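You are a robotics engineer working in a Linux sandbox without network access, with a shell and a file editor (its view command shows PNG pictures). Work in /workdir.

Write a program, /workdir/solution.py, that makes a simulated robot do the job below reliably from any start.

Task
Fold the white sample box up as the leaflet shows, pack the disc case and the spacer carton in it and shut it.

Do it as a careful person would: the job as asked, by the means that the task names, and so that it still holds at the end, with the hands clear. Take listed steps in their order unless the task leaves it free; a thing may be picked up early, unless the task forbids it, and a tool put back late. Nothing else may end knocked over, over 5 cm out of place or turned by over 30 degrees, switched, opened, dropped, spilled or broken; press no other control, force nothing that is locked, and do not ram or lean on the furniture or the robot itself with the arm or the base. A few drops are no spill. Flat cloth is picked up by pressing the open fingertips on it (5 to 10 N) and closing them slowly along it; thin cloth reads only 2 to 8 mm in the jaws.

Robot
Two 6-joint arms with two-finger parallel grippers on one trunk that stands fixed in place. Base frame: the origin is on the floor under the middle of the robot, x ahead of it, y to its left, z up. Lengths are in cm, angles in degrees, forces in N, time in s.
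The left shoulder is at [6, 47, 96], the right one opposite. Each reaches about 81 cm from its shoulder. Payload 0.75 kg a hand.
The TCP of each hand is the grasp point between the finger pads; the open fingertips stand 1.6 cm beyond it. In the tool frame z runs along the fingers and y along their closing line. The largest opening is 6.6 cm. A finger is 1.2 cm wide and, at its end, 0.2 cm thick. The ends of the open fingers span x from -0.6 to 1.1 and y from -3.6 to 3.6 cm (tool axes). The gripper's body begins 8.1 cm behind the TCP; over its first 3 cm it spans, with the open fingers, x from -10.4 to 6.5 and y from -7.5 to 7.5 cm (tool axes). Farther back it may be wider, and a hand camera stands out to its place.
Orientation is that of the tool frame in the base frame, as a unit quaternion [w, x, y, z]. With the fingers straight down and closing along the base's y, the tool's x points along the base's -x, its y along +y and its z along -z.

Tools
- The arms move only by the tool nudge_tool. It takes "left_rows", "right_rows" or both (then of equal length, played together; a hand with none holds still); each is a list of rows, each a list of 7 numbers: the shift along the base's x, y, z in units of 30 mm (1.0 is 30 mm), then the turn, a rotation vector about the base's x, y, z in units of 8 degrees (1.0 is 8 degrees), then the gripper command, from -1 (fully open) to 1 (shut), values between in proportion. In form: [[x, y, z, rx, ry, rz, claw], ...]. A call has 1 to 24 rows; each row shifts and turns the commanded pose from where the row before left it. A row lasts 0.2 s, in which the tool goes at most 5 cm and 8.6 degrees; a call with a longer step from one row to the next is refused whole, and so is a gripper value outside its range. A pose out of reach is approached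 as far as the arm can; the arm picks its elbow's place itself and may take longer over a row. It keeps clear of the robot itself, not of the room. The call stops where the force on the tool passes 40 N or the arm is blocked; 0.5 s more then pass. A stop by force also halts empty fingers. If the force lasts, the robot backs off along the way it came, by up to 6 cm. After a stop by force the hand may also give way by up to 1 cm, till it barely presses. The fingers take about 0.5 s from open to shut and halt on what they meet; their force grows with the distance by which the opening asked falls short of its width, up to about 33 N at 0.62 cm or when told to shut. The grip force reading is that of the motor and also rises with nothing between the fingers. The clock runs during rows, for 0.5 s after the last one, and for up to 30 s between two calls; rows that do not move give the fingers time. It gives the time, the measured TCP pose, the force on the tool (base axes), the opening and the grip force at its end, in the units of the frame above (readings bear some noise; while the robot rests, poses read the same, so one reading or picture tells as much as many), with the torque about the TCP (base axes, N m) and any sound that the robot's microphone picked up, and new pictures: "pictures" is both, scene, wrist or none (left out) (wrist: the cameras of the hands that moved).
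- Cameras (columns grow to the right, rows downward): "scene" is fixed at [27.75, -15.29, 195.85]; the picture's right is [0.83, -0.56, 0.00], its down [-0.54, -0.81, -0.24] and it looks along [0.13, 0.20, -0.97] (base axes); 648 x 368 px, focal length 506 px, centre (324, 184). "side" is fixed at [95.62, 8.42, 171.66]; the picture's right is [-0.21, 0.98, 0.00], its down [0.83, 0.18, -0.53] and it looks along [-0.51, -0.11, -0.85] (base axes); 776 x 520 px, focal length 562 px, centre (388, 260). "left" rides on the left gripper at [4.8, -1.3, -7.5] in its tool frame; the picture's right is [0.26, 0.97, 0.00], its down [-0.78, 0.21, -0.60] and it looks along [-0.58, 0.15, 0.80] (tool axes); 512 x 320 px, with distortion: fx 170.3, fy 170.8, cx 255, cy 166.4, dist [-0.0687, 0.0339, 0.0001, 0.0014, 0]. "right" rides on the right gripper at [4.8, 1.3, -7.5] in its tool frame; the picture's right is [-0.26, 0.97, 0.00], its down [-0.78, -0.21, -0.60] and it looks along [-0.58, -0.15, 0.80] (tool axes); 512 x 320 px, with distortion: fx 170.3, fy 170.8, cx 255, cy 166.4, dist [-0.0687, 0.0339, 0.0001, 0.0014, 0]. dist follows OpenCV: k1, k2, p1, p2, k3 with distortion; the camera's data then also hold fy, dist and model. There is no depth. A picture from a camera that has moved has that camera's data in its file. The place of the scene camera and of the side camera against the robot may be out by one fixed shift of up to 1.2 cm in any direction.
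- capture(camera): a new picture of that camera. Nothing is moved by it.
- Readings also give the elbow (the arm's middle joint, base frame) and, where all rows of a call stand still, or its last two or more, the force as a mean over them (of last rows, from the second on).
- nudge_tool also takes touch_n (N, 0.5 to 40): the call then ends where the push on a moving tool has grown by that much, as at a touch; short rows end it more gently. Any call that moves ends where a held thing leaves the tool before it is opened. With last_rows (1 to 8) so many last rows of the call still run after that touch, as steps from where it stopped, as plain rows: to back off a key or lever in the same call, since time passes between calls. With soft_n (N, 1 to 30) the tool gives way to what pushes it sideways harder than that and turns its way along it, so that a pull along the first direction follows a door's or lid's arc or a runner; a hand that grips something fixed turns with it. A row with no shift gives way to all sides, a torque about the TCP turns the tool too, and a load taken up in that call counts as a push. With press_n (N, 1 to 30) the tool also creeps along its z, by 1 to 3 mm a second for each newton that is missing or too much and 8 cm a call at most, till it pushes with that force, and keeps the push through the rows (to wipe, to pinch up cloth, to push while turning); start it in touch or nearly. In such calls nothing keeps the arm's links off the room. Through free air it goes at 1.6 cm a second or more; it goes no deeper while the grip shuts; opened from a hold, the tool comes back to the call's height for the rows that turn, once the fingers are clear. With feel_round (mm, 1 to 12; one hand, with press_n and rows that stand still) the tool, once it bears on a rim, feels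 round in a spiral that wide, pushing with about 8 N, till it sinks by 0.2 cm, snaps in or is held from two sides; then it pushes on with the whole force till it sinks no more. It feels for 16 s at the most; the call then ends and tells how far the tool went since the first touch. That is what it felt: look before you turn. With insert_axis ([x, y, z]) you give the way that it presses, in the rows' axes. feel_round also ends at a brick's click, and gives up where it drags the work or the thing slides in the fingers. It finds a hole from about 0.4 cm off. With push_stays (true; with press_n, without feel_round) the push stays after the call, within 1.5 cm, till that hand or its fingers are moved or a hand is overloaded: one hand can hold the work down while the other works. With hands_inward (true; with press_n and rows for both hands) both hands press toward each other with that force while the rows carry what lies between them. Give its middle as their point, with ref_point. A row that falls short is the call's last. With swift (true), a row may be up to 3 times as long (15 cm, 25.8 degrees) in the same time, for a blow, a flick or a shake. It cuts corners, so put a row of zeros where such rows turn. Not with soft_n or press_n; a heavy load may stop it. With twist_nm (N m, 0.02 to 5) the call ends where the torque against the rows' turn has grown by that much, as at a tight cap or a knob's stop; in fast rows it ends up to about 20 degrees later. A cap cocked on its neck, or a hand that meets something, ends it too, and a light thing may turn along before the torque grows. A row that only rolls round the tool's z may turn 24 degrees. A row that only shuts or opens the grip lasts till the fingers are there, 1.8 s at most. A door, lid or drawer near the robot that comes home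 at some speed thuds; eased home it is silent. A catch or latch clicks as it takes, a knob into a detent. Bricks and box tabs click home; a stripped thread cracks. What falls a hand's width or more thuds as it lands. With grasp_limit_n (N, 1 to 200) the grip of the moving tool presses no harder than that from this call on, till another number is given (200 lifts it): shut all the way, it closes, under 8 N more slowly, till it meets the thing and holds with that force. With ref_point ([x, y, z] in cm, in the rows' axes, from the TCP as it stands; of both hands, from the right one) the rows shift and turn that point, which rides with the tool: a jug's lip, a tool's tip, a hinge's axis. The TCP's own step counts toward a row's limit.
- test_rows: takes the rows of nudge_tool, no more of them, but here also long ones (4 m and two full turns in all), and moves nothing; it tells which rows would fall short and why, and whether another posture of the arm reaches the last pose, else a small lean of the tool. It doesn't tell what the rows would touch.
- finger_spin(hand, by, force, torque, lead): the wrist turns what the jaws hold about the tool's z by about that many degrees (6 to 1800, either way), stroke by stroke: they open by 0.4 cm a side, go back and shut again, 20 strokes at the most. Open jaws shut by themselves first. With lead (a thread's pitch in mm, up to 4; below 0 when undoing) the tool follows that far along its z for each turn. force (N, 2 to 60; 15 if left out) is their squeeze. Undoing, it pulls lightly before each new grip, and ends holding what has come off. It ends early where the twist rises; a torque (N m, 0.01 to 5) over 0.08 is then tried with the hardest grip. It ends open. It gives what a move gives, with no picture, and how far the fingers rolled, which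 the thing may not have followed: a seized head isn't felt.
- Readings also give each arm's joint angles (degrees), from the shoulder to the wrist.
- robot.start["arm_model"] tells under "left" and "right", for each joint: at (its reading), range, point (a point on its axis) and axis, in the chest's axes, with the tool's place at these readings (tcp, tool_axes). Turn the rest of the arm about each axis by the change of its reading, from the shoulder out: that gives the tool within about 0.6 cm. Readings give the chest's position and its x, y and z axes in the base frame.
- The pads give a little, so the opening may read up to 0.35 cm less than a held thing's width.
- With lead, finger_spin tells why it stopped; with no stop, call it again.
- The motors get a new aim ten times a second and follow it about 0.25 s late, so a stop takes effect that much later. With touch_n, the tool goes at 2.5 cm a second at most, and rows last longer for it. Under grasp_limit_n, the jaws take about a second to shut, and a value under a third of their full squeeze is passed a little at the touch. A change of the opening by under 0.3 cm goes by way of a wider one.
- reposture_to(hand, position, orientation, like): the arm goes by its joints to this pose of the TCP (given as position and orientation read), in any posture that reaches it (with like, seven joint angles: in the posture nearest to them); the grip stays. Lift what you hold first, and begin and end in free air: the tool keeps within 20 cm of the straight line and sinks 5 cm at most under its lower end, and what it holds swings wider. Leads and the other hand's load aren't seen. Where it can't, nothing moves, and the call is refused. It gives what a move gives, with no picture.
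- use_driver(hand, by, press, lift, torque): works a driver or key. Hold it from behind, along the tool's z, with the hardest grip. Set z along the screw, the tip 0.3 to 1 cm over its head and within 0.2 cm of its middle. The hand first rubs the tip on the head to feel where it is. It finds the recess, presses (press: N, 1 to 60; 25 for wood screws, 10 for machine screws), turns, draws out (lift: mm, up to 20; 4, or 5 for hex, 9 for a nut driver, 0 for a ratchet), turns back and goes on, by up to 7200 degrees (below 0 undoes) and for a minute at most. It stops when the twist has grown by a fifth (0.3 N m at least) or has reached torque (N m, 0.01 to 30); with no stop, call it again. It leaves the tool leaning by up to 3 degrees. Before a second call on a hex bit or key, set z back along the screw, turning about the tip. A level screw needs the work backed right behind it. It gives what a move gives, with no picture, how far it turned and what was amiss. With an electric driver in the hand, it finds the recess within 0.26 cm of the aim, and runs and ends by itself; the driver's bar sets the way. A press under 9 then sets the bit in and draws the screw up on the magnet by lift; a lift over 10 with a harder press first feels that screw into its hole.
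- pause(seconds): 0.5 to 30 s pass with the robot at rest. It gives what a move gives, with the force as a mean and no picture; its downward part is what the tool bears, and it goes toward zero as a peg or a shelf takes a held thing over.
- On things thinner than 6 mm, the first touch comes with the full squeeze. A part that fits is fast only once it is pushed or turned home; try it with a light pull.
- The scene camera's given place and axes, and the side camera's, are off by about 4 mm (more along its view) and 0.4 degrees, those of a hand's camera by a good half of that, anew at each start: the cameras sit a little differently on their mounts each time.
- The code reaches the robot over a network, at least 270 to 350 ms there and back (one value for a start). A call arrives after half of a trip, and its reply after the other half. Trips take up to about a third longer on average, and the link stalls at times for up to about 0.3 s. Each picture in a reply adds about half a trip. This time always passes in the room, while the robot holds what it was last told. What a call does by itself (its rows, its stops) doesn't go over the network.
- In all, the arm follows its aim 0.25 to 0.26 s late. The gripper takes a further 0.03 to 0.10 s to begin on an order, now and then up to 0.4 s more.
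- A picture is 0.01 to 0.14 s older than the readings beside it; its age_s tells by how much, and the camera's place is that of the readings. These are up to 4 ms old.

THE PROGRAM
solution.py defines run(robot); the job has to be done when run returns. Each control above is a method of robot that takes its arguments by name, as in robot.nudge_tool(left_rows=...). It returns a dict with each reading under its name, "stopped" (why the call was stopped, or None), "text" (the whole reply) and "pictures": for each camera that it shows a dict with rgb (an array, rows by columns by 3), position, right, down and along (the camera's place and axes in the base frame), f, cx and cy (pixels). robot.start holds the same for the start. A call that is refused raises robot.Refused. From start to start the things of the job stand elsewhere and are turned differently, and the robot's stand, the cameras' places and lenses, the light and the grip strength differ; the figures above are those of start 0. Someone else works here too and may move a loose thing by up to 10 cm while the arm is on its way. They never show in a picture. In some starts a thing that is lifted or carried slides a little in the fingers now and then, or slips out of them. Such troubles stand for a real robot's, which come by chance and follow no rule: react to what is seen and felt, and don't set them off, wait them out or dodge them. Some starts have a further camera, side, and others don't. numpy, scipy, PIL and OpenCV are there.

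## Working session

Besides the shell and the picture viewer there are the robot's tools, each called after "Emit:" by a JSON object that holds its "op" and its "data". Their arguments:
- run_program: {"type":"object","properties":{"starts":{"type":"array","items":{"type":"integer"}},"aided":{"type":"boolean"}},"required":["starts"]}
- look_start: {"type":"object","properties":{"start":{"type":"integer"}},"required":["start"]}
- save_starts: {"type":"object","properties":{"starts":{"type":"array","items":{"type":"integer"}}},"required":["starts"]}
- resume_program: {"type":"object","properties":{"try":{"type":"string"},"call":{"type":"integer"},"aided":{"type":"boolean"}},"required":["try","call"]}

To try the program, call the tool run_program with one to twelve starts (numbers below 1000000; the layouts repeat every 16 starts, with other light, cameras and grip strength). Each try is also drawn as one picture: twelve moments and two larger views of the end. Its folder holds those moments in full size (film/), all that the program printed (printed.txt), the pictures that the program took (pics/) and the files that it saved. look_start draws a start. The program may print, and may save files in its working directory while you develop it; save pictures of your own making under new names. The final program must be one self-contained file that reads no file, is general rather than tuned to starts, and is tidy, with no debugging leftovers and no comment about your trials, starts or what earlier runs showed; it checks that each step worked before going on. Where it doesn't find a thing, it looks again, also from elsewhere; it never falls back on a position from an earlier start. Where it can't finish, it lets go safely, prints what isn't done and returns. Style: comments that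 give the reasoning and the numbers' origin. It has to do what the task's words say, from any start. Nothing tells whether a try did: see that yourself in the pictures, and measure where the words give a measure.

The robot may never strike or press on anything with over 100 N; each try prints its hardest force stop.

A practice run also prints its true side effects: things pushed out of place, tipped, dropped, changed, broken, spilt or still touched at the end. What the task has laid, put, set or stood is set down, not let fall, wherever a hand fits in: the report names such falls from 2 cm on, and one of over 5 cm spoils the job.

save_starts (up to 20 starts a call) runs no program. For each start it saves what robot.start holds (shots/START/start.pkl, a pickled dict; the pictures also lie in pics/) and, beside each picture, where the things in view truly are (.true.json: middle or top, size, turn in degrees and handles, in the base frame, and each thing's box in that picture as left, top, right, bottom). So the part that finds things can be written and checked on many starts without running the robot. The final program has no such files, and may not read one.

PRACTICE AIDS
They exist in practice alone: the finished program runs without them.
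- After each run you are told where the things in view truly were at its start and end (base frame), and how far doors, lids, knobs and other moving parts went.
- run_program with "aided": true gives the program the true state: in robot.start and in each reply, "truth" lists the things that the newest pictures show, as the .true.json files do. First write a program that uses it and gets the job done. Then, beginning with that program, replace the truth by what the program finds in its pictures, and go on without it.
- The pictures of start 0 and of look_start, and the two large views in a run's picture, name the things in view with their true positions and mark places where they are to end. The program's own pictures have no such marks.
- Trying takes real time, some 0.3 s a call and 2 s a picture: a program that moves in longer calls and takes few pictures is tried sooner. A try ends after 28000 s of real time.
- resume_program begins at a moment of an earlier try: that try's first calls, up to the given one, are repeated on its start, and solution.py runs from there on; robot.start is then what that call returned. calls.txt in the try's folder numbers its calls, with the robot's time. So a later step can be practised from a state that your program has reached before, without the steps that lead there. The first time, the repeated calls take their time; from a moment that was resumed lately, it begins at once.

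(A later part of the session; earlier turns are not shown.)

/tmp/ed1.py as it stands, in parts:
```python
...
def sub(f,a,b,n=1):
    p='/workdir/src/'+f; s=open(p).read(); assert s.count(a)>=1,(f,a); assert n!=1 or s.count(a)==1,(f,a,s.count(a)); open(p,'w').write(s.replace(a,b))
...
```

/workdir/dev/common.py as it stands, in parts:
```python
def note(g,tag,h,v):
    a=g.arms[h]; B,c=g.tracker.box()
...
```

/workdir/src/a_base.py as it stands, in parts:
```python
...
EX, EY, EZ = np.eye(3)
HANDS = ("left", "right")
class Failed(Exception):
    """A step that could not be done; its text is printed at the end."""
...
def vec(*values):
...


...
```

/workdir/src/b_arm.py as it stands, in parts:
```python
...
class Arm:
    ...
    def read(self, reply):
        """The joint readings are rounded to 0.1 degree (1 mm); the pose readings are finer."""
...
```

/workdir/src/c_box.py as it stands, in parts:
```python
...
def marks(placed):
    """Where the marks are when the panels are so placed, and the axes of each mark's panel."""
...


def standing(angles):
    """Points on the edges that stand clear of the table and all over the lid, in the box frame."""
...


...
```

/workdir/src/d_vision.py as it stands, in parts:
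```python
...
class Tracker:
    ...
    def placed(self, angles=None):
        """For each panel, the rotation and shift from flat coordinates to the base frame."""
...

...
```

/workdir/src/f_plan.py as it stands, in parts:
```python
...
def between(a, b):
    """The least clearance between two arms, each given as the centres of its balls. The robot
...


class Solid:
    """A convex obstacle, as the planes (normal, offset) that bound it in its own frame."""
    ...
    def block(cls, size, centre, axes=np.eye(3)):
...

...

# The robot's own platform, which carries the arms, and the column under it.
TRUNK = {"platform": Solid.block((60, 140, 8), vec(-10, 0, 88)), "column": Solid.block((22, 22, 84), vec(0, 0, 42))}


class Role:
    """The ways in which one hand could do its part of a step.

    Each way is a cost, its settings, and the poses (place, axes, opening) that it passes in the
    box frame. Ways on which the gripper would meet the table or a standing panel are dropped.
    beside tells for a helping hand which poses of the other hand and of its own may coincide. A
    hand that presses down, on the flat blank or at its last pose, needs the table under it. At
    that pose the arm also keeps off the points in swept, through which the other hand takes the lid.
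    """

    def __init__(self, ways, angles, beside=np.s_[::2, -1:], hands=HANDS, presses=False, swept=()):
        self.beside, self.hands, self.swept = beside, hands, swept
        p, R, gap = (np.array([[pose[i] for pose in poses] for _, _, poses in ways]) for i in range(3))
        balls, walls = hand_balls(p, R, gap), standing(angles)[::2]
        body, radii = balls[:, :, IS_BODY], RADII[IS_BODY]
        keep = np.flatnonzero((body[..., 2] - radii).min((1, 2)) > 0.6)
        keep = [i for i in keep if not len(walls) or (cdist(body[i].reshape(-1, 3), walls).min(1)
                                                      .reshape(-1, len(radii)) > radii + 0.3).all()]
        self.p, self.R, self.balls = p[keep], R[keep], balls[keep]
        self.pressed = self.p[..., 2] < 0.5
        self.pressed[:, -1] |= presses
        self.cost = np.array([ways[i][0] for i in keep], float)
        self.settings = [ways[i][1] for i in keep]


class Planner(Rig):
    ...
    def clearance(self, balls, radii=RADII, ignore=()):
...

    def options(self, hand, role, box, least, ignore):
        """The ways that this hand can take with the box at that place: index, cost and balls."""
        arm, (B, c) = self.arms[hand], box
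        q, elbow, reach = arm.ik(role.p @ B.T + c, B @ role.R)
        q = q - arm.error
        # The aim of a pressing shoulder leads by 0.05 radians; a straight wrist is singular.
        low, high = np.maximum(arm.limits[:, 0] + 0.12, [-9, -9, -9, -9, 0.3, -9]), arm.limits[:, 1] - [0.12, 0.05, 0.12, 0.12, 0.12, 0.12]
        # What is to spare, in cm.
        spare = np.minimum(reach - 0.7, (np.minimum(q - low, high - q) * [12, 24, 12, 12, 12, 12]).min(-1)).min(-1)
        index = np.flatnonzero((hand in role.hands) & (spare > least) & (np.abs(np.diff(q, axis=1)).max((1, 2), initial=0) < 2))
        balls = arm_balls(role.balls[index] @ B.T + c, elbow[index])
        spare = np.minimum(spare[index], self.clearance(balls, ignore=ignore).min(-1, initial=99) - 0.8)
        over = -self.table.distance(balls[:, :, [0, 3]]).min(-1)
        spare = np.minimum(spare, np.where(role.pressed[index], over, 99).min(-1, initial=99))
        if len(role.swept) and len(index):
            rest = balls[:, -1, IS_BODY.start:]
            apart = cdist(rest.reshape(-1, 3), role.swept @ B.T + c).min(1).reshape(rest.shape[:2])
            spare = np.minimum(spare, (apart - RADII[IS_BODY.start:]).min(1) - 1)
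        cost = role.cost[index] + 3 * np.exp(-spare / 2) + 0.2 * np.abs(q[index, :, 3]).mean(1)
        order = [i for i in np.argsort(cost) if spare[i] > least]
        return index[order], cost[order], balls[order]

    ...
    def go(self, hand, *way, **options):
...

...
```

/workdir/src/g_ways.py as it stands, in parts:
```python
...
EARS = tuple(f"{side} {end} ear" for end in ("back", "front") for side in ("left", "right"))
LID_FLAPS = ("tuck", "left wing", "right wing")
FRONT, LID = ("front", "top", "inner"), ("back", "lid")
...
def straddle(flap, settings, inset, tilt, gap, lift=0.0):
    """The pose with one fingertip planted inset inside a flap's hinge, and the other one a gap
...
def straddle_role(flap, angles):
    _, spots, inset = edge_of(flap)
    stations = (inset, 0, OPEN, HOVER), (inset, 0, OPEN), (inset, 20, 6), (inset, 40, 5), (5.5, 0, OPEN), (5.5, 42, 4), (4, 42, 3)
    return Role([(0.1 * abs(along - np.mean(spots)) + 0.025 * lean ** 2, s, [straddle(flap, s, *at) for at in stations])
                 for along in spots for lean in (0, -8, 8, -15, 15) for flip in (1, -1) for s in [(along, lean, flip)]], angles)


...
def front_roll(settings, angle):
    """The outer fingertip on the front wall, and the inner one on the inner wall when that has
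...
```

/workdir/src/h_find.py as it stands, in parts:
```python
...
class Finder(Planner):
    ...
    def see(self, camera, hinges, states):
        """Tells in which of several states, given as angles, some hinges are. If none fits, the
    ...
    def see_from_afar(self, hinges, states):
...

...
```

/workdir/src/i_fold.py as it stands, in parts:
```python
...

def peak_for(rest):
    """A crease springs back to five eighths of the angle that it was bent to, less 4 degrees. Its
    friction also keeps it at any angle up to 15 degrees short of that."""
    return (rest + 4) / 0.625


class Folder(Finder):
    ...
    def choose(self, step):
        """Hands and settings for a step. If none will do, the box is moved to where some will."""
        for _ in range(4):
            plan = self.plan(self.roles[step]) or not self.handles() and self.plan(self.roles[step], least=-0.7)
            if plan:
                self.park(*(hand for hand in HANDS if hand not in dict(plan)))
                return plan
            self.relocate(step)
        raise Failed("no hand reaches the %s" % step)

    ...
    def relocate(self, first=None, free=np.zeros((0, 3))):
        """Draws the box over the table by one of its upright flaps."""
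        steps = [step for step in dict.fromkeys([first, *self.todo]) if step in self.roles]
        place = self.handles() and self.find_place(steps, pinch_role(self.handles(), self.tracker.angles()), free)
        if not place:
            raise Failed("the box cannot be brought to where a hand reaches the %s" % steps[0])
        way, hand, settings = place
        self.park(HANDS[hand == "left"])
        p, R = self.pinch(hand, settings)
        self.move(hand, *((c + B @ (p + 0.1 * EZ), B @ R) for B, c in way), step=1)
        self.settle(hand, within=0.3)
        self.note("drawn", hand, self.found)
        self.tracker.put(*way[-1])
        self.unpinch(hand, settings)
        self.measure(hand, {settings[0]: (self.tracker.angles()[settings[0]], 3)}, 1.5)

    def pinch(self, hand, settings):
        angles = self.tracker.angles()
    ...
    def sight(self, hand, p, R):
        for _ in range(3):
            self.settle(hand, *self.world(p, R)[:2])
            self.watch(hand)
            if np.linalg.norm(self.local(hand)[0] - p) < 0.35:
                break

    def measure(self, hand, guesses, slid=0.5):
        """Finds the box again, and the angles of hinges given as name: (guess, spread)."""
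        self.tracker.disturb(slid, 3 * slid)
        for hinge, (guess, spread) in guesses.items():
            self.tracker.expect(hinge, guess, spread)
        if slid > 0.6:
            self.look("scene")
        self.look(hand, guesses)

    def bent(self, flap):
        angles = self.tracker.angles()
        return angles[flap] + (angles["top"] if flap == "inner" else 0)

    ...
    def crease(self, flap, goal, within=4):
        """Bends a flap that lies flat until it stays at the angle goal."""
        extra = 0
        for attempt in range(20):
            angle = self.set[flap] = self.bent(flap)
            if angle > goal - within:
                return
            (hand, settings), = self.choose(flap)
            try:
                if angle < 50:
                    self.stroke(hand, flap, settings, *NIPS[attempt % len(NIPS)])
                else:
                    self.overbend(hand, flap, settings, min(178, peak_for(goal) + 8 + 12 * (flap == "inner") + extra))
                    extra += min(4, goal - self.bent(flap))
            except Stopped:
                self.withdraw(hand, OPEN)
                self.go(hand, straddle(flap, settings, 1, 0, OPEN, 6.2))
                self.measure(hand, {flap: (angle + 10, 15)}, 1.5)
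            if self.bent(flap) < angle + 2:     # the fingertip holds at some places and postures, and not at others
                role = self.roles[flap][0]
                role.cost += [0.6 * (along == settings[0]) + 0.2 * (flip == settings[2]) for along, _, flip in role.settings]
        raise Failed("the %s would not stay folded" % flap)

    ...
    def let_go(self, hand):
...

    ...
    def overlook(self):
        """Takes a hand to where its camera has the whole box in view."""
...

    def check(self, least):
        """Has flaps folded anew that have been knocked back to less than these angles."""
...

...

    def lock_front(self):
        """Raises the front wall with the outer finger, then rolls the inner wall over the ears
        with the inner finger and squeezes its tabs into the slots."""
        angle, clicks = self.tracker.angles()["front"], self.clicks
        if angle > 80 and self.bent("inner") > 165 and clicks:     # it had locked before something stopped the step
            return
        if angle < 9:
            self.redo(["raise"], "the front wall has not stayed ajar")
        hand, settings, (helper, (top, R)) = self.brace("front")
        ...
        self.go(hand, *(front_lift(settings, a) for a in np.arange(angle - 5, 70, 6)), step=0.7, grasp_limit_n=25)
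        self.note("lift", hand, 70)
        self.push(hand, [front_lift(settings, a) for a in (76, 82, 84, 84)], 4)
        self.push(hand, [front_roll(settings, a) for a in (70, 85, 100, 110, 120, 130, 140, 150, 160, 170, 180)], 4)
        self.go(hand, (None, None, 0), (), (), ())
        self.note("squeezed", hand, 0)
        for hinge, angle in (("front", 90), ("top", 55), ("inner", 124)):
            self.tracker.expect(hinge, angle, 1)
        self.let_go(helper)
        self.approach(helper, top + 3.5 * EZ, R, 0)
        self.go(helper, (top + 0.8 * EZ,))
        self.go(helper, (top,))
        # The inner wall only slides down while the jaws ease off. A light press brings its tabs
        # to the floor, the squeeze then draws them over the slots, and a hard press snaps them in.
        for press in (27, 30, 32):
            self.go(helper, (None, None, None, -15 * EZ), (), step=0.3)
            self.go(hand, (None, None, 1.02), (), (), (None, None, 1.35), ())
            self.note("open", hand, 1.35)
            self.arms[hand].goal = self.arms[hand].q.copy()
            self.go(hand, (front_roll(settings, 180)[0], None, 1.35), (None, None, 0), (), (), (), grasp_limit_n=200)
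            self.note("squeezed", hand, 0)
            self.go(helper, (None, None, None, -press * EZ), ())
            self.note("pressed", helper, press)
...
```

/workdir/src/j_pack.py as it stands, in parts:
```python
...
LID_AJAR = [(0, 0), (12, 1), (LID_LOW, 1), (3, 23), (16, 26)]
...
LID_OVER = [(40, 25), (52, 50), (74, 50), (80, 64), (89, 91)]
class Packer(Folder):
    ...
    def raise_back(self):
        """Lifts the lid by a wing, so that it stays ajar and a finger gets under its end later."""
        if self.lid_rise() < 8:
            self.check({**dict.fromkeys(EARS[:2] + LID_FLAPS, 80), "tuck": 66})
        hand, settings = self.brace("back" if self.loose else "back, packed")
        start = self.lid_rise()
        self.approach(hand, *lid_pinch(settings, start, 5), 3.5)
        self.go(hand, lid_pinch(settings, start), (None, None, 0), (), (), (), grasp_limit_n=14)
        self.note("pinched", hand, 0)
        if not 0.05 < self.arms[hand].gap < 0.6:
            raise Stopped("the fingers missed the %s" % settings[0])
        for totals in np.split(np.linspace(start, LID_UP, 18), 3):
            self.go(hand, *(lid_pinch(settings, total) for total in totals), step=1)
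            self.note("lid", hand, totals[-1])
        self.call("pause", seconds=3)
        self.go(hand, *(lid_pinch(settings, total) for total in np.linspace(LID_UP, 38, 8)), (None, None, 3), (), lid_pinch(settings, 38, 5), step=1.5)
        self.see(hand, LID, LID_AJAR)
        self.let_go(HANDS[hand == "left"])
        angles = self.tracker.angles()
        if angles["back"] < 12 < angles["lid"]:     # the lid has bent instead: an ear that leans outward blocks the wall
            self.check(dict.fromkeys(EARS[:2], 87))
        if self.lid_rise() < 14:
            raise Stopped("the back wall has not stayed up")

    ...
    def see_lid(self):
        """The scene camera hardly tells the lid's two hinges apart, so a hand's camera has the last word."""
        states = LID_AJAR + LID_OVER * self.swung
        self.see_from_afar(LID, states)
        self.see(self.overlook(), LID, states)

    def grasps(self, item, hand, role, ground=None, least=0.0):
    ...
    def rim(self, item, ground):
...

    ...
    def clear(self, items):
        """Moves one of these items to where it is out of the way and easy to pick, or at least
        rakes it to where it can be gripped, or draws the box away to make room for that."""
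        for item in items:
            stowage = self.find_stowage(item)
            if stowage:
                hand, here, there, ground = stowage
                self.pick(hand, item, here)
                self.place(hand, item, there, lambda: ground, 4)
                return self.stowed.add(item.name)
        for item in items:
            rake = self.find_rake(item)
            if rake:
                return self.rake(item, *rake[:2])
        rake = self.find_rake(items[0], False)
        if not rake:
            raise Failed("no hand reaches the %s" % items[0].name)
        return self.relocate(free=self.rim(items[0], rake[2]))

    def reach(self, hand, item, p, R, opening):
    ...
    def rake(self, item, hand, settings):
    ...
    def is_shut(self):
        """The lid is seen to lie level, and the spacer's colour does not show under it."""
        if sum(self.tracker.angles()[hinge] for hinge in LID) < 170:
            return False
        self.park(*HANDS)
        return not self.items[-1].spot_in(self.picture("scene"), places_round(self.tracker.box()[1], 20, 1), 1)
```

```bash
cd /workdir; cat src/h_find.py; cat /tmp/ed1.py; cat dev/e_full.py
```

```text
# ---------------------------------------------------------------- finding the things

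def tints(view):
    """Maps of a picture, 1 where it is clearly so: wood, white board (wood: -1), blue, yellow."""
    smooth = cv2.GaussianBlur(view.rgb, (0, 0), 0.6)
    r, g, b = np.moveaxis(smooth / smooth[view.blue >= np.percentile(view.blue, 98)].mean(0), -1, 0)
    warm = (r - b) / (r + b + 0.2)      # the table's top has 0.25 to 0.35, a beige floor 0.12
    wood = ((warm - 0.13) / 0.07).clip(0, 1)
    return {"wood": wood, "white": (1 - wood) * ((b - 0.42) / 0.15).clip(0, 1) * (view.dark == 0) - wood,
            "blue": ((b - r) / (r + b + 0.4) / 0.1 - 0.35).clip(0, 1),
            "yellow": ((2 * g - r - b) / (r + g + b + 0.5) / 0.07 - 0.3).clip(0, 1)}


def places_round(middle, reach, step):
    steps = np.arange(-reach, reach + step / 2, step)
    return np.stack(np.meshgrid(middle[0] + steps, middle[1] + steps, TABLE), -1).reshape(-1, 3)


def matches(view, image, rim, ring, places, yaws, step):
    """Places on the table and yaws at which the points rim lie on the most of an image and the
    points ring on the least, best first, each with the difference of the two means."""
    points, weights = np.vstack([rim, ring]), np.r_[np.ones(len(rim)) / len(rim), -np.ones(len(ring)) / len(ring)]

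    def scores(places, yaws, order):
        grids = (view.pixels(places[:, None] + points @ rot(EZ, yaw).T) for yaw in yaws)
        return np.array([view.sample(image, uv, order) * view.shows(uv, 0) @ weights for uv in grids])

    coarse = scores(places, yaws, 0)
    while True:
        j, i = np.unravel_index(coarse.argmax(), coarse.shape)
        c, yaw = places[i], yaws[j]
        coarse[np.ix_(np.abs(wrap(yaws - yaw)) < 30, np.linalg.norm(places - c, axis=1) < 4 * step)] = -2
        for part in (2, 4, 8):
            near, turns = places_round(c, 3 * step / part, step / part), yaw + (yaws[1] - yaws[0]) / part * np.arange(-3, 4)
            fine = scores(near, turns, 1)
            j, i = np.unravel_index(fine.argmax(), fine.shape)
            c, yaw = near[i], turns[j]
        yield c, yaw, fine.max()


def border(half, spacing):
    """Points along a rectangle round the origin."""
    x, y = (np.linspace(-h, h, int(2 * h / spacing) + 2) for h in half[:2])
    return np.array([(a, b, 0) for a in x for b in y[[0, -1]]] + [(a, b, 0) for a in x[[0, -1]] for b in y[1:-1]])


class Item:
    """A block to be packed: its size, its colour, its spot on the box's floor, its axes and middle."""

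    def __init__(self, name, size, tint, spot):
        self.name, self.size, self.tint, self.spot = name, vec(*size), tint, vec(0, spot, CARD)
        self.R, self.c = np.eye(3), None

    def corners(self):
        return (np.mgrid[-1:2:2, -1:2:2, -1:2:2].reshape(3, -1).T * self.size / 2) @ self.R.T + self.c

    def yaw(self):
        return np.degrees(np.arctan2(self.R[1, 0], self.R[0, 0]))

    def ground(self):
        """Level axes along it, and the point under its middle."""
        return rot(EZ, self.yaw()), self.c - self.size[2] / 2 * EZ

    def attach(self, arm):
        p, R = arm.pose()
        self.in_hand, arm.held = (R.T @ self.R, (self.c - p) @ R), (self.corners() - p) @ R

    def follow(self, arm):
        p, R = arm.pose()
        self.R, self.c = R @ self.in_hand[0], p + R @ self.in_hand[1]

    def spot_in(self, view, places, step):
        """Finds it lying flat by the coloured rim of its top."""
        top = self.size[2] * EZ
        image = cv2.dilate(tints(view)[self.tint], np.ones((2, 2)))
        c, yaw, score = next(matches(view, image, border(self.size / 2 - 0.3, 1.2) + top, border(self.size / 2 + 1.8, 2) + top,
                                     places, np.arange(0, 180, 8), step))
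        self.score = score
        if score > 0.33:
            self.R, self.c = rot(EZ, yaw), c + top / 2
        return score > 0.33

    def silhouette(self, eye):
        """Points along its outline as seen from eye, and the outline's direction at each."""
        side = (eye - self.c) @ self.R
        rows = []
        for k, i, j in ((0, 1, 2), (1, 2, 0), (2, 0, 1)):
            for a in (1, -1):
                for b in (1, -1):
                    if (a * side[i] > self.size[i] / 2) != (b * side[j] > self.size[j] / 2):
                        e = self.R.T * self.size[:, None] / 2
                        rows += [(self.c + a * e[i] + b * e[j] + s * e[k], self.R[:, k])
                                 for s in np.linspace(-0.85, 0.85, int(self.size[k] / 0.4))]
        return np.array(rows).transpose(1, 0, 2)

    def fit(self, view, spread):
        """Fits its outline to a close picture; spread is how far it may be off, in cm along and in
        radians about the base's axes. Returns the share of the outline that was found."""
        image, start, z = cv2.GaussianBlur(tints(view)[self.tint], (0, 0), 0.8), (self.R, self.c), np.zeros(6)
        for radius in (24, 18, 12, 8, 5, 3, 2.5):
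            X, along = self.silhouette(view.p)
            uv = view.pixels(X)
            normal = (view.pixels(X + 0.05 * along) - uv)[:, ::-1] * [1, -1]
            normal *= (np.sign(((uv - view.pixels(self.c)) * normal).sum(1)) / (np.linalg.norm(normal, axis=1) + 1e-9))[:, None]
            offsets = np.arange(-radius, radius + 0.1, 0.5)
            grid = uv[:, None] + normal[:, None] * offsets[:, None]
            clear = view.shows(grid, 5) & (view.sample(view.dark, grid + 4 * normal[:, None], 0) == 0)
            slope = -np.gradient(view.sample(image, grid), 0.5, axis=1) * clear
            miss, found = offsets[(slope * np.exp(-0.3 * (offsets / radius) ** 2)).argmax(1)], slope.max(1) > 0.1
            g = np.stack([((view.pixels(X + 0.01 * e) - uv) * normal).sum(1) / 0.01 for e in np.eye(3)], 1)
            A, step = np.hstack([g, cross(X - self.c, g)]) * spread, np.zeros(6)
            for _ in range(5):
                weight = 0.2 * found / (1 + ((miss - A @ step) / (radius / 3)) ** 2)
                step = np.linalg.solve(A.T @ (A * weight[:, None]) + np.eye(6), A.T @ (weight * miss) - z)
            z = z + step
            self.R, self.c = turn((z * spread)[3:]) @ start[0], start[1] + (z * spread)[:3]
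        found &= np.abs(miss - A @ step) < 1.5
        share = found.sum() / max(30, clear[:, len(offsets) // 2].sum())
        self.last = uv, found, z
        if share < 0.5:
            self.R, self.c = start
        return share


def make_items():
    """Side by side across the box, they leave room for the fingers, the wings and the tuck."""
    return [Item("disc case", (12.8, 5.4, 2.3), "blue", 3.5), Item("spacer carton", (11.5, 5.0, 2.2), "yellow", -3.0)]


class Finder(Planner):
    """Finds the table, the box, the leaflet and the items."""

    def __init__(self, robot):
        super().__init__(robot)
        self.items = make_items()
        self.loose = list(self.items)       # those that are not yet packed
        self.leaflet_score = 0

    def on_table(self, step, beyond):
        places = places_round((50, 5), 65, step)
        return places[self.table.distance(places) < beyond]

    def spot_table(self, view):
        """The top is what the wood spans. Where something light lies beyond an edge, a wall stands."""
        places, maps = places_round((50, 5), 75, 0.5), tints(view)
        uv = view.pixels(places)
        wood = ((view.sample(maps["wood"], uv) > 0.6) & view.shows(uv)).reshape(301, 301).astype(np.uint8)
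        _, labels, stats, _ = cv2.connectedComponentsWithStats(cv2.morphologyEx(wood, cv2.MORPH_OPEN, np.ones((5, 5))))
        seen = places[(labels.ravel() > 0) & (stats[labels.ravel(), 4] > 400), :2]      # patches of over 100 cm^2
        if len(seen) < 4000:
            return False
        corners = cv2.approxPolyDP(cv2.convexHull(seen.astype(np.float32)), 0.8, True)[:, 0]
        corners, planes = np.c_[corners, np.full(len(corners), TABLE)], []
        for i, (a, b) in enumerate(zip(corners, np.roll(corners, -1, 0))):
            out = unit(cross(b - a, EZ))
            if out[0] > -0.95 or a[0] > 23:     # else it only passes out of sight, under the platform
                planes.append((*out, out @ a))
            wall, uv = Solid([(*-out, -out @ a)]), view.pixels(np.linspace(a, b, 20) + 8 * out)
            if ((view.sample(maps["white"], uv) > 0.5) & view.shows(uv)).mean() > 0.5 and np.linalg.norm(b - a) > 20:
                if min(wall.distance(arm.shoulder) for arm in self.arms.values()) > 8:
                    self.solids["wall %d" % i] = wall
        self.table = Solid(planes)
        return True

    def spot_box(self, view, places, yaws):
        """Finds the box, folded as it is believed to be, by its white shape against the wood."""
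        tracker = self.tracker
        (B, c), before = tracker.box(), (tracker.x, tracker.P)
        eye = (view.p - c) @ B
        grid = np.mgrid[-24:25:2, -28:45:2, 0:1][..., 0].transpose(1, 2, 0).astype(float)
        shape = (first_hit(fold(tracker.angles()), eye, grid.reshape(-1, 3))[0] >= 0).reshape(grid.shape[:2])
        found = matches(view, tints(view)["white"], grid[shape & ~binary_erosion(shape)],
                        grid[binary_dilation(shape) & ~shape], places, yaws, 2)
        most, best = 0, before
        for _, (c, yaw, _) in zip(range(8), found):
            tracker.x, tracker.P = (a.copy() for a in before)
            tracker.put(rot(EZ, yaw), c)
            tracker.disturb(1.5, 4)
            tracker.update(view)
            share, count = tracker.share, tracker.count
            if share > 0.7 and count > 80 and share * count > most:
                most, best = share * count, (tracker.x, tracker.P)
            if share > 0.85 and count > 150:
                break
        tracker.x, tracker.P = best
        tracker.publish()
        return most > 0

    def spot_leaflet(self, view):
        """The leaflet is a sheet of 42 by 29.7 cm that leans back to a height of 26.5 cm. Its upper
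        part may stand against a white wall, so only the wood round its lower part counts. Seen
        whole, it scores 2."""
        def sheet(points):
            return np.array([(x, -9.65 + 0.45 * up, 0.89 * max(up, 0)) for x, up in points])

        across = np.linspace(-19, 19, 9)
        rim = sheet([(x, up) for x in across for up in (1.5, 12, 24)] + [(x, up) for x in (-20.5, -19.5, 19.5, 20.5) for up in (4, 9, 15)])
        ring = sheet([(x, -3) for x in across] + [(x, up) for x in (-22.5, -21.5, 21.5, 22.5) for up in (1, 5, 9)])
        places = self.on_table(2, 6)
        places = places[cdist(places, marks(self.tracker.placed())[0][::5]).min(1) > 9]
        c, yaw, score = next(matches(view, tints(view)["white"], rim, ring, places, np.arange(0, 360, 6), 2))
        if score > max(1.25, self.leaflet_score):
            self.leaflet_score = score
            self.leaflet = c, yaw
            self.solids["leaflet"] = Solid([(1, 0, 0, 20.4), (-1, 0, 0, 20.4), (0, 1, 0, 10), (0, -0.89, 0.45, 9.2), (0, 0, 1, 27)],
                                           c, rot(EZ, yaw))
        return self.leaflet_score > 1.4

    def spot_item(self, view, item):
        found = item.spot_in(view, self.on_table(1, 2), 1)
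        if found:
            self.solids[item.name] = Solid.block(item.size, item.c, item.R)
        return found

    def views(self):
        """Pictures of the table, for as long as something is looked for: from the fixed cameras,
        again with the arms out of their way, and from the hands' cameras."""
        fixed = [camera for camera in ("scene", "side") if camera in self.robot.start["pictures"]]
        yield from map(self.picture, fixed)
        if not any(len(arm.held) or arm.load.any() for arm in self.arms.values()):
            self.park(*HANDS)
            yield from map(self.picture, fixed)
            for hand, arm in self.arms.items():
                for x, y in ((22, 10), (30, 40), (42, 20)):
                    self.travel(hand, arm.shoulder + vec(x, -y * np.sign(arm.shoulder[1]), 9), DOWN, OPEN)
                    yield self.picture(hand)
                    yield self.picture("scene")
                self.park(hand)

    def seek(self, name, spot):
        if not any(map(spot, self.views())):
            raise Failed("the %s is not to be seen" % name)

    def seek_item(self, item):
        self.seek(item.name, lambda view: self.spot_item(view, item))

    def locate(self, hand, item):
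        """Fits an item that lies flat to a picture from a hand's camera."""
        view, before = self.picture(hand), item.c
        spread = np.r_[1, 1, 0.3, np.radians((1, 1, 4))]
        share = item.fit(view, spread)
        if share < 0.6:
            if not item.spot_in(view, places_round(before, 14, 1), 1) or item.fit(view, spread) < 0.6:
                item.c = before
                raise Stopped("the %s is not where it was" % item.name)
        self.note("located %.2f" % share, hand, np.linalg.norm(item.c - before))
        self.solids[item.name] = Solid.block(item.size, item.c, item.R)
        if np.linalg.norm(item.c - before) > 3:
            raise Stopped("the %s has moved" % item.name)

    def spot_box_nearby(self, view):
        yaws = np.degrees(self.tracker.x[3]) + np.arange(-48, 49, 6)
        return self.spot_box(view, places_round(self.tracker.box()[1], 14, 2), yaws)

    def watch(self, hand):
        """A look at the box with a hand's camera. If that fits badly, the scene camera tells
        whether the box is still where it was."""
        view = self.look(hand)
        share, (B, c) = self.tracker.share, self.tracker.box()
        if share < 0.7:
            scene = self.look("scene")
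            share = max(share, self.tracker.share)
            if self.tracker.share < 0.75 and not self.spot_box_nearby(scene) and share < 0.55:
                raise Stopped("the box is not where it was")
            if np.linalg.norm(self.tracker.box()[1] - c) + 15 * np.linalg.norm(rotvec(B.T @ self.tracker.box()[0])) > 2.5:
                raise Stopped("the box has moved")
        return view

    def cover(self, view, white):
        """The white board, less the wood, within the outline of the modelled box. Beside one mark
        lie about 15 px of it for each 2 cm that the outline is off."""
        mask = np.zeros(white.shape, np.uint8)
        for name, (R, t) in self.tracker.placed().items():
            cv2.fillPoly(mask, [np.rint(view.pixels(PANELS[name][3] @ R[:, :2].T + t)).astype(np.int32)], 1)
        return white[mask > 0].sum() / 15

    def see(self, camera, hinges, states):
        """Tells in which of several states, given as angles, some hinges are. If none fits, the
        box may have been dragged; it is then sought in each of them."""
        view, cases = self.picture(camera), [{hinge: (angle, 4) for hinge, angle in zip(hinges, state)} for state in states]
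        white = tints(view)["white"]

        def decide():
            self.tracker.disturb(0.5, 1.5)
            self.tracker.best_case(view, cases, lambda: 0 if camera in HANDS else self.cover(view, white))
            return self.tracker.share

        if decide() < 0.68 and camera not in HANDS and all(arm.pose()[0][2] > TABLE + 25 for arm in self.arms.values()):
            for case in cases:
                for hinge, guess in case.items():
                    self.tracker.expect(hinge, *guess)
                if self.spot_box_nearby(view):
                    break
            decide()
        self.note("seen " + " ".join("%.0f" % self.tracker.angles()[hinge] for hinge in hinges), "left", self.tracker.share)

    def see_from_afar(self, hinges, states):
        for hands in ((), HANDS):       # once for the hands to get away, and once with a free view
            self.park(*hands)
            self.see("scene", hinges, states)

    def calibrate(self, hand, count=5):
        """Looks at the blank in postures that differ widely, which tells the joints' zero errors."""
        arm, rng = self.arms[hand], self.tracker.rng
        poses = [(rng.uniform((-9, -16, 6), (9, 22, 10)), rot(EZ, rng.uniform(-180, 180)) @ DOWN @ rot(EY, rng.uniform(5, 35)))
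                 for _ in range(1500)]
        role = Role([(0, pose, [(*pose, OPEN)]) for pose in poses], {})
        seen = [arm.q * [1, 1, 1, 0, 1, 0]]
        for _ in range(count):
            index = self.options(hand, role, self.tracker.box(), 1.5, ())[0]
            if not len(index):
                break
            B, c = self.tracker.box()
            q = arm.ik(role.p[index, 0] @ B.T + c, B @ role.R[index, 0])[0]
            pick = cdist(q * [3, 3, 3, 1, 1, 0.5], np.array(seen) * [3, 3, 3, 1, 1, 0.5]).min(1).argmax() if len(seen) > 1 else 0
            seen.append(q[pick])
            self.travel(hand, *self.world(*role.settings[index[pick]])[:2], OPEN)
            with suppress(Stopped):
                self.watch(hand)
        self.park(hand)

    def survey(self):
        """Until the leaflet is found, the hands stay above its height."""
        self.solids["leaflet"] = Solid([(0, 0, 1, TABLE + 27)])
        self.park(*HANDS)
        self.seek("table", self.spot_table)
        self.seek("box", lambda view: self.spot_box(view, self.on_table(2, 8), np.arange(0, 360, 6)))
        if not any(map(self.spot_leaflet, self.views())) and not self.leaflet_score:
            raise Failed("the leaflet is not to be seen")
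        for item in self.items:
            self.seek_item(item)
        for hand in HANDS:
            self.calibrate(hand)
        # The scene camera's place against the arms is known now, and with it that of all it shows.
        view = self.look("scene")
        self.leaflet_score -= 0.15
        self.spot_table(view)
        self.spot_leaflet(view)
        for item in self.items:
            self.spot_item(view, item)
import re
def sub(f,a,b,n=1):
    p='/workdir/src/'+f; s=open(p).read(); assert s.count(a)>=1,(f,a); assert n!=1 or s.count(a)==1,(f,a,s.count(a)); open(p,'w').write(s.replace(a,b))
def between(f,a,b,new):
    p='/workdir/src/'+f; s=open(p).read(); i=s.index(a); j=s.index(b,i) if b else len(s); open(p,'w').write(s[:i]+new+s[j:])
_perform=Job.perform
def perform(g,step):
    save(g,step.replace(' ','_'),True); n=g.robot.n; print('==== #%d'%n,step); _perform(g,step); DONE.append('%s %d'%(''.join(w[0] for w in step.split()) if ' ' in step else step,g.robot.n-n))
Job.perform=perform
_reloc=Folder.relocate
def reloc(g,*a,**k):
    _reloc(g,*a,**k); DONE.append('[%.0f,%.0f,%.0f]'%(*g.tracker.x[:2],np.degrees(g.tracker.x[3])))
Folder.relocate=reloc
_rec=Job.recover
def rec(g,step):
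    DONE.append('STOP@%d'%g.robot.n); _rec(g,step)
Job.recover=rec
DONE=[]
LIMIT=1800
class Enough(Exception): pass
_call=Rig.call
def call(g,*a,**k):
    if g.robot.n>LIMIT: raise Enough('limit')
    return _call(g,*a,**k)
Rig.call=call
def run(robot):
    g=None
    try:
        g=setup(robot,Job); g.work()
    except (Failed,Enough) as e: print('FAILED #%d'%g.robot.n if g else 'FAILED',e)
    except Exception:
        import traceback; print(traceback.format_exc()[-190:])
        print(traceback.format_exc()); print(traceback.format_exc()[-190:])
    finally:
        builtins.print(' '.join(DONE)); flush(1)
```

```bash
cd /workdir; cp -r src bak/src_1300; cat > /tmp/e9.py <<'EOF'
exec(open('/tmp/ed1.py').read())
sub('f_plan.py','''# The robot's own platform, which carries the arms, and the column under it.
TRUNK = {"platform": Solid.block((60, 140, 8), vec(-10, 0, 88)), "column": Solid.block((22, 22, 84), vec(0, 0, 42))}
''','''# The robot's own platform, which carries the arms, and the beam and the column under it.
TRUNK = {"platform": Solid.block((60, 140, 8), vec(-10, 0, 88)), "beam": Solid.block((56, 140, 6.7), vec(-12, 0, 80.65)),
         "column": Solid.block((22, 22, 84), vec(0, 0, 42))}
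''')
sub('f_plan.py','''through which the other hand takes the lid.
    """

    def __init__(self, ways, angles, beside=np.s_[::2, -1:], hands=HANDS, presses=False, swept=()):
        self.beside, self.hands, self.swept = beside, hands, swept
''','''through which the other hand takes the lid.
    The points in raised, through which the hand takes its own flap, have to be free as well.
    """

    def __init__(self, ways, angles, beside=np.s_[::2, -1:], hands=HANDS, presses=False, swept=(), raised=()):
        self.beside, self.hands, self.swept, self.raised = beside, hands, swept, raised
''')
sub('f_plan.py','''        if len(role.swept) and len(index):
''','''        if len(role.raised):
            spare = np.minimum(spare, self.clearance(role.raised @ B.T + c, 0))
        if len(role.swept) and len(index):
''')
sub('g_ways.py','''    return Role([(0.1 * abs(along - np.mean(spots)) + 0.025 * lean ** 2, s, [straddle(flap, s, *at) for at in stations])
                 for along in spots for lean in (0, -8, 8, -15, 15) for flip in (1, -1) for s in [(along, lean, flip)]], angles)
''','''    raised = np.vstack([standing({flap: angle}) for angle in (50, 90)])
    return Role([(0.1 * abs(along - np.mean(spots)) + 0.025 * lean ** 2, s, [straddle(flap, s, *at) for at in stations])
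                 for along in spots for lean in (0, -8, 8, -15, 15) for flip in (1, -1) for s in [(along, lean, flip)]],
                angles, raised=raised[raised[:, 2] > 3])
''')
sub('i_fold.py','''            self.relocate(step)
        raise Failed("no hand reaches the %s" % step)''','''            if not self.relocate(step):
                break
        raise Failed("no hand reaches the %s" % step)''')
sub('i_fold.py','''        """Draws the box over the table by one of its upright flaps."""''','''        """Draws the box over the table by one of its upright flaps, if there is a better place for it."""''')
sub('i_fold.py','''            raise Failed("the box cannot be brought to where a hand reaches the %s" % steps[0])
''','''            return False
''')
sub('i_fold.py','''        self.measure(hand, {settings[0]: (self.tracker.angles()[settings[0]], 3)}, 1.5)
''','''        self.measure(hand, {settings[0]: (self.tracker.angles()[settings[0]], 3)}, 1.5)
        return True
''')
sub('i_fold.py','''            (hand, settings), = self.choose(flap)
            try:
''','''            if self.clearance(marks(self.tracker.placed())[0], 0) < 0:      # the strokes have made it creep up to something
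                self.relocate(flap)
            (hand, settings), = self.choose(flap)
            try:
''')
sub('j_pack.py','''        if not rake:
            raise Failed("no hand reaches the %s" % items[0].name)
        return self.relocate(free=self.rim(items[0], rake[2]))
''','''        if not (rake and self.relocate(free=self.rim(items[0], rake[2]))):
            raise Failed("no hand reaches the %s" % items[0].name)
''')
sub('j_pack.py','''            self.check({**dict.fromkeys(EARS[:2] + LID_FLAPS, 80), "tuck": 66})
''','''            self.check(dict.fromkeys(EARS[:2], 81))
''')
sub('j_pack.py','''        """The scene camera hardly tells the lid's two hinges apart, so a hand's camera has the last word."""
        states = LID_AJAR + LID_OVER * self.swung
        self.see_from_afar(LID, states)
        self.see(self.overlook(), LID, states)
''','''        """The scene camera tells well how far the lid has turned in all, and a hand's camera how
        its two hinges share that."""
        states = LID_AJAR + LID_OVER * self.swung
        self.see_from_afar(LID, states)
        misses = np.abs(np.sum(states, 1) - self.lid_turn())
        self.see(self.overlook(), LID, [state for state, miss in zip(states, misses) if miss < misses.min() + 42])

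    def lid_turn(self):
        return sum(self.tracker.angles()[hinge] for hinge in LID)
''')
sub('j_pack.py','''        if sum(self.tracker.angles()[hinge] for hinge in LID) < 170:''','''        if self.lid_turn() < 170:''')
between('i_fold.py','''        for press in (27, 30, 32):''','''        self.let_go(helper)
        p, R, _ = front_roll''','''        for _ in range(3):
            self.go(helper, (None, None, None, -15 * EZ), (), step=0.3)
            self.go(hand, *EASE)
            self.note("open", hand, 1.35)
            self.arms[hand].goal = self.arms[hand].q.copy()
            self.go(hand, (front_roll(settings, 180)[0], None, 1.35), (None, None, 0), (), (), (), grasp_limit_n=200)
            self.note("squeezed", hand, 0)
            if self.arms[hand].gap > 0.92:      # the tabs drag on the floor too hard for the grip
                self.go(helper, (None, None, None, -5 * EZ), (), ())
            self.bear_down(helper)
            self.go(hand, *EASE)
            self.note("open", hand, 1.35)
            if self.clicks > clicks:
                break
        self.go(hand, (None, None, 0), (), (), ())      # once more, for the second tab
        self.bear_down(helper)
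        self.go(hand, *EASE)
''')
sub('i_fold.py','''    def lock_front(self):''','''    def bear_down(self, hand):
        """Presses until 34 N are read, which is as near to the force stop as is safe."""
        arm = self.arms[hand]
        load = max(27, -arm.load[2])
        for _ in range(4):
            self.go(hand, (None, None, None, -load * EZ), ())
            self.note("pressed", hand, load)
            if arm.force[2] > 32.5:
                break
            load = min(44, load + 0.8 * (34 - arm.force[2]))

    def lock_front(self):''')
sub('i_fold.py','''

def peak_for(rest):''','''EASE = (None, None, 1.02), (), (), (None, None, 1.35), ()      # the jaws ease off the rolled front wall, 0.9 cm thick


def peak_for(rest):''')
EOF
python3 /tmp/e9.py; sed -n 1,14p src/i_fold.py; cat dev/dry.py; cat src/e_rig.py
```

```text
# ---------------------------------------------------------------- folding

AJAR, LEAN, TOP = (22, 10), 5, 40
PRESS = 24.0     # a planted fingertip holds about half of this sideways
NIPS = (26, 15), (28, 15), (24, 12), (28, 12)       # press and grip (N) that are tried in turn on a flat flap
EASE = (None, None, 1.02), (), (), (None, None, 1.35), ()      # the jaws ease off the rolled front wall, 0.9 cm thick


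def peak_for(rest):
    """A crease springs back to five eighths of the angle that it was bent to, less 4 degrees. Its
    friction also keeps it at any angle up to 15 degrees short of that."""
    return (rest + 4) / 0.625

exec(open('/workdir/dev/head.py').read())
import time
class R: Refused=KeyError
def make(s):
    r=R(); r.start=start(s); g=Job(r); v=View('scene',r.start['pictures']['scene']); g.tracker.aim(v)
    T={**truth(s%16),**truth(s%16+16)}; b=T['white sample box']
    g.spot_table(v); g.tracker.put(rot(EZ,b['yaw']),vec(*b['centre'])); g.tracker.update(v); g.tracker.put(rot(EZ,b['yaw']),vec(*b['centre'])); g.tracker.x[2]=74
    g.spot_leaflet(v); v2=View('side',r.start['pictures']['side']); g.spot_leaflet(v2)
    for it in g.items:
        t=T[it.name]; lay(g,it,(rot(EZ,t['yaw']),vec(*t['centre'][:2],74)))
    return g
def lay(g,it,ground):
    it.R=ground[0]; it.c=ground[1]+it.size[2]/2*EZ; g.solids[it.name]=Solid.block(it.size,it.c,it.R)
def setang(g,step):
    A={'raise':{'front':20},'front':dict(front=90,top=90,inner=90),'back':dict(back=40)}.get(step,{step:90} if step in HINGES else {})
    for k,v in A.items(): g.tracker.expect(k,v,1)
def fake(g,out):
    def pick(h,it,s): out.append(' <%s %s %s'%(it.name[:4],h[0],s[0]))
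    def place(h,it,s,ground,height):
        lay(g,it,ground()); out.append('->%.0f,%.0f,%.0f a%.0f>'%(*it.c[:2],it.yaw(),g.aside(it,it.ground())) if height<5 else '>')
    def rake(it,h,s):
        B,c=it.ground(); top=s[0]@s[2]<abs(it.size@s[2])/2-.5; lay(g,it,(B,c-B@s[2]*(1.5 if top else 4))); out.append(' <rake %s %s %d %.0f>'%(it.name[:4],h[0],top,np.degrees(np.arccos(-s[1][2,2]))))
    def relocate(first=None,free=np.zeros((0,3))):
        steps = [step for step in dict.fromkeys([first, *g.todo]) if step in g.roles]
        place=g.handles() and g.find_place(steps,pinch_role(g.handles(),g.tracker.angles()),free)
        if not place: raise Failed('no place '+steps[0])
        g.tracker.put(*place[0][-1]); out.append(' [%s: %s %.0f,%.0f,%.0f n%d]'%(steps[0]+'*'*(len(free)>0),place[1][0],*g.tracker.x[:2],np.degrees(g.tracker.x[3]),g.found))
    g.pick,g.place,g.rake,g.relocate=pick,place,rake,relocate; g.park=lambda *a:None
if __name__=='__main__':
  for s in map(int,sys.argv[2:]):
    g=make(s); t=time.time(); out=['%d:'%s]; fake(g,out)
    try:
        while g.todo:
            g.tidy(); step=g.next_step()
            if step in [it.name for it in g.items]: g.pack([it for it in g.items if it.name==step][0])
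            elif sys.argv[1]=="all":
                for x in {"raise":["view"],"back":["view"]}.get(step,[])+[step]+{"lid":["lid, bent","back, packed","view"]}.get(step,[]): g.choose(x)
            setang(g,step); g.todo.remove(step)
    except Failed as e: out.append(' FAIL %s'%e)
    print(''.join(out),'%.0fs'%(time.time()-t),flush=True)

# ---------------------------------------------------------------- moving

class Rig:
    """Both arms, the cameras and the tracker."""

    def __init__(self, robot):
        self.robot = robot
        self.arms = {hand: Arm(hand, robot.start) for hand in HANDS}
        self.tracker = Tracker(self.arms)
        self.reply = robot.start
        self.clicks = 0

    def call(self, control, **arguments):
        self.reply = reply = getattr(self.robot, control)(**arguments)
        self.clicks += sum(line.count("click") for line in reply["text"].splitlines() if line.startswith("heard"))
        for hand, arm in self.arms.items():
            arm.read(reply)
            self.tracker.age(hand)

    def resend(self, hand):
        """Gives a hand its aim anew. Rows are relative, and a stop puts the aims of both hands
        back to where the hands then are, which is known only to about a centimetre."""
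        arm = self.arms[hand]
        p, R = arm.aim[:2]
        x, y, z, w = Rotation.from_matrix(R).as_quat().tolist()
        try:
            self.call("reposture_to", hand=hand, position=(p - R @ TIP).tolist(), orientation=[w, x, y, z],
                      like=np.insert(np.degrees(arm.q), 2, 0).tolist())
            arm.knows = "aim" if not self.reply["stopped"] else "nothing"
        except self.robot.Refused:      # too near the other arm; rows can still lead away from there
            if arm.knows == "nothing":
                arm.aim, arm.knows = arm.fk(arm.q)[:2], "roughly"

    def aims(self, hand, way, step=2.0):
        """Aims along waypoints (place, axes, opening, load); None keeps a value as it is."""
        arm, aims = self.arms[hand], []
        for point in way:
            now = (*arm.target(), arm.opening, arm.load)
            p, R, opening, load = (b if a is None else a for a, b in zip([*point] + [None] * 4, now))
            spin = rotvec(R @ now[1].T)
            n = int(max(np.linalg.norm(p - now[0]) / step, np.degrees(np.linalg.norm(spin)) / min(7, 3.5 * step))) + 1
            for s in np.arange(1, n + 1) / n:
                q, _, spare = arm.ik(now[0] + s * (p - now[0]), turn(s * spin) @ now[1])
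                q = arm.goal + (q - arm.error - arm.goal + np.pi) % (2 * np.pi) - np.pi
                if spare < 0:
                    raise Stopped("a pose is out of the %s arm's reach" % hand)
                aims.append(arm.lead_to(q, now[2] + s * (opening - now[2]), now[3] + s * (load - now[3])))
        return aims + arm.lead_to_rest()

    def play(self, hand, aims, **options):
        """Sends aims as rows. Fingers that fold a flap touch and leave it as if they had lost a
        held thing; that stop is passed over unless the hand is carrying something."""
        arm = self.arms[hand]
        while aims:
            for each in HANDS:
                if self.arms[each].knows != "aim":
                    self.resend(each)
            legs = [rows_between(*pair) for pair in zip([arm.aim] + aims, aims[:24])]
            ends = np.cumsum([len(leg) for leg in legs])
            n = np.searchsorted(ends, 24, "right")
            self.call("nudge_tool", **{hand + "_rows": sum(legs[:n], [])}, **options)
            stop = self.reply["stopped"]
            if stop:
                for each in HANDS:
                    self.arms[each].knows = "nothing"
                if len(arm.held) or "left the tool" not in stop:
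                    arm.stay()
                    raise Stopped(stop)
                row = re.search(r"row (\d+)", stop)
                n = np.clip(np.searchsorted(ends, int(row[1]) if row else 24) + 1, 1, n)
            if "out of reach" in self.reply["text"]:
                arm.knows = "nothing"
            arm.aim, aims = aims[n - 1], aims[n:]
            if len(arm.held) and not arm.grips():
                arm.stay()
                raise Stopped("the %s hand has lost what it held" % hand)

    def move(self, hand, *way, step=2.0, **options):
        self.play(hand, self.aims(hand, way, step), **options)

    def withdraw(self, hand, opening=None):
        """Opens a hand a little and takes it out of the work from wherever it has stopped. The
        lower fingertip stays in its place meanwhile, as it may stand on something."""
        arm = self.arms[hand]
        (p, R), arm.opening, arm.twist = arm.pose(), arm.gap, np.zeros(3)
        opening = min(OPEN, arm.gap + 1) if opening is None else opening
        p = p + 0.3 * EZ + R[:, 1] * np.clip(4 * R[2, 1], -1, 1) * (opening - arm.gap) / 2
        self.move(hand, (p, R, opening, 0 * EZ), (), (p + 2 * EZ - 2 * R[:, 2],), (p + 5.5 * EZ - 2 * R[:, 2],), step=1.2)

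    def settle(self, hand, p=None, R=None, within=0.13):
        """Brings a hand in free air to rest at its target."""
        arm = self.arms[hand]
        p0, R0 = arm.target()
        p, R = p0 if p is None else p, R0 if R is None else R
        if np.linalg.norm(p - p0) > 0.02 or np.linalg.norm(R - R0) > 0.002:
            self.move(hand, (p, R))
        for _ in range(3):
            if np.linalg.norm(arm.pose()[0] - p) < within:
                break
            arm.learn()
            arm.goal = arm.q.copy()
            self.move(hand, (p, R))

    def picture(self, camera):
        view = View(camera, self.robot.capture(camera=camera)["pictures"][camera])
        self.tracker.hide(view)
        return view

    def look(self, camera, guesses=None):
        view = self.picture(camera)
        if camera in HANDS and self.arms[camera].gap > OPEN - 0.05 and not self.arms[camera].load.any():
            self.tracker.find_fingers(view)
        self.tracker.scan(view, guesses or {})
        return view
```

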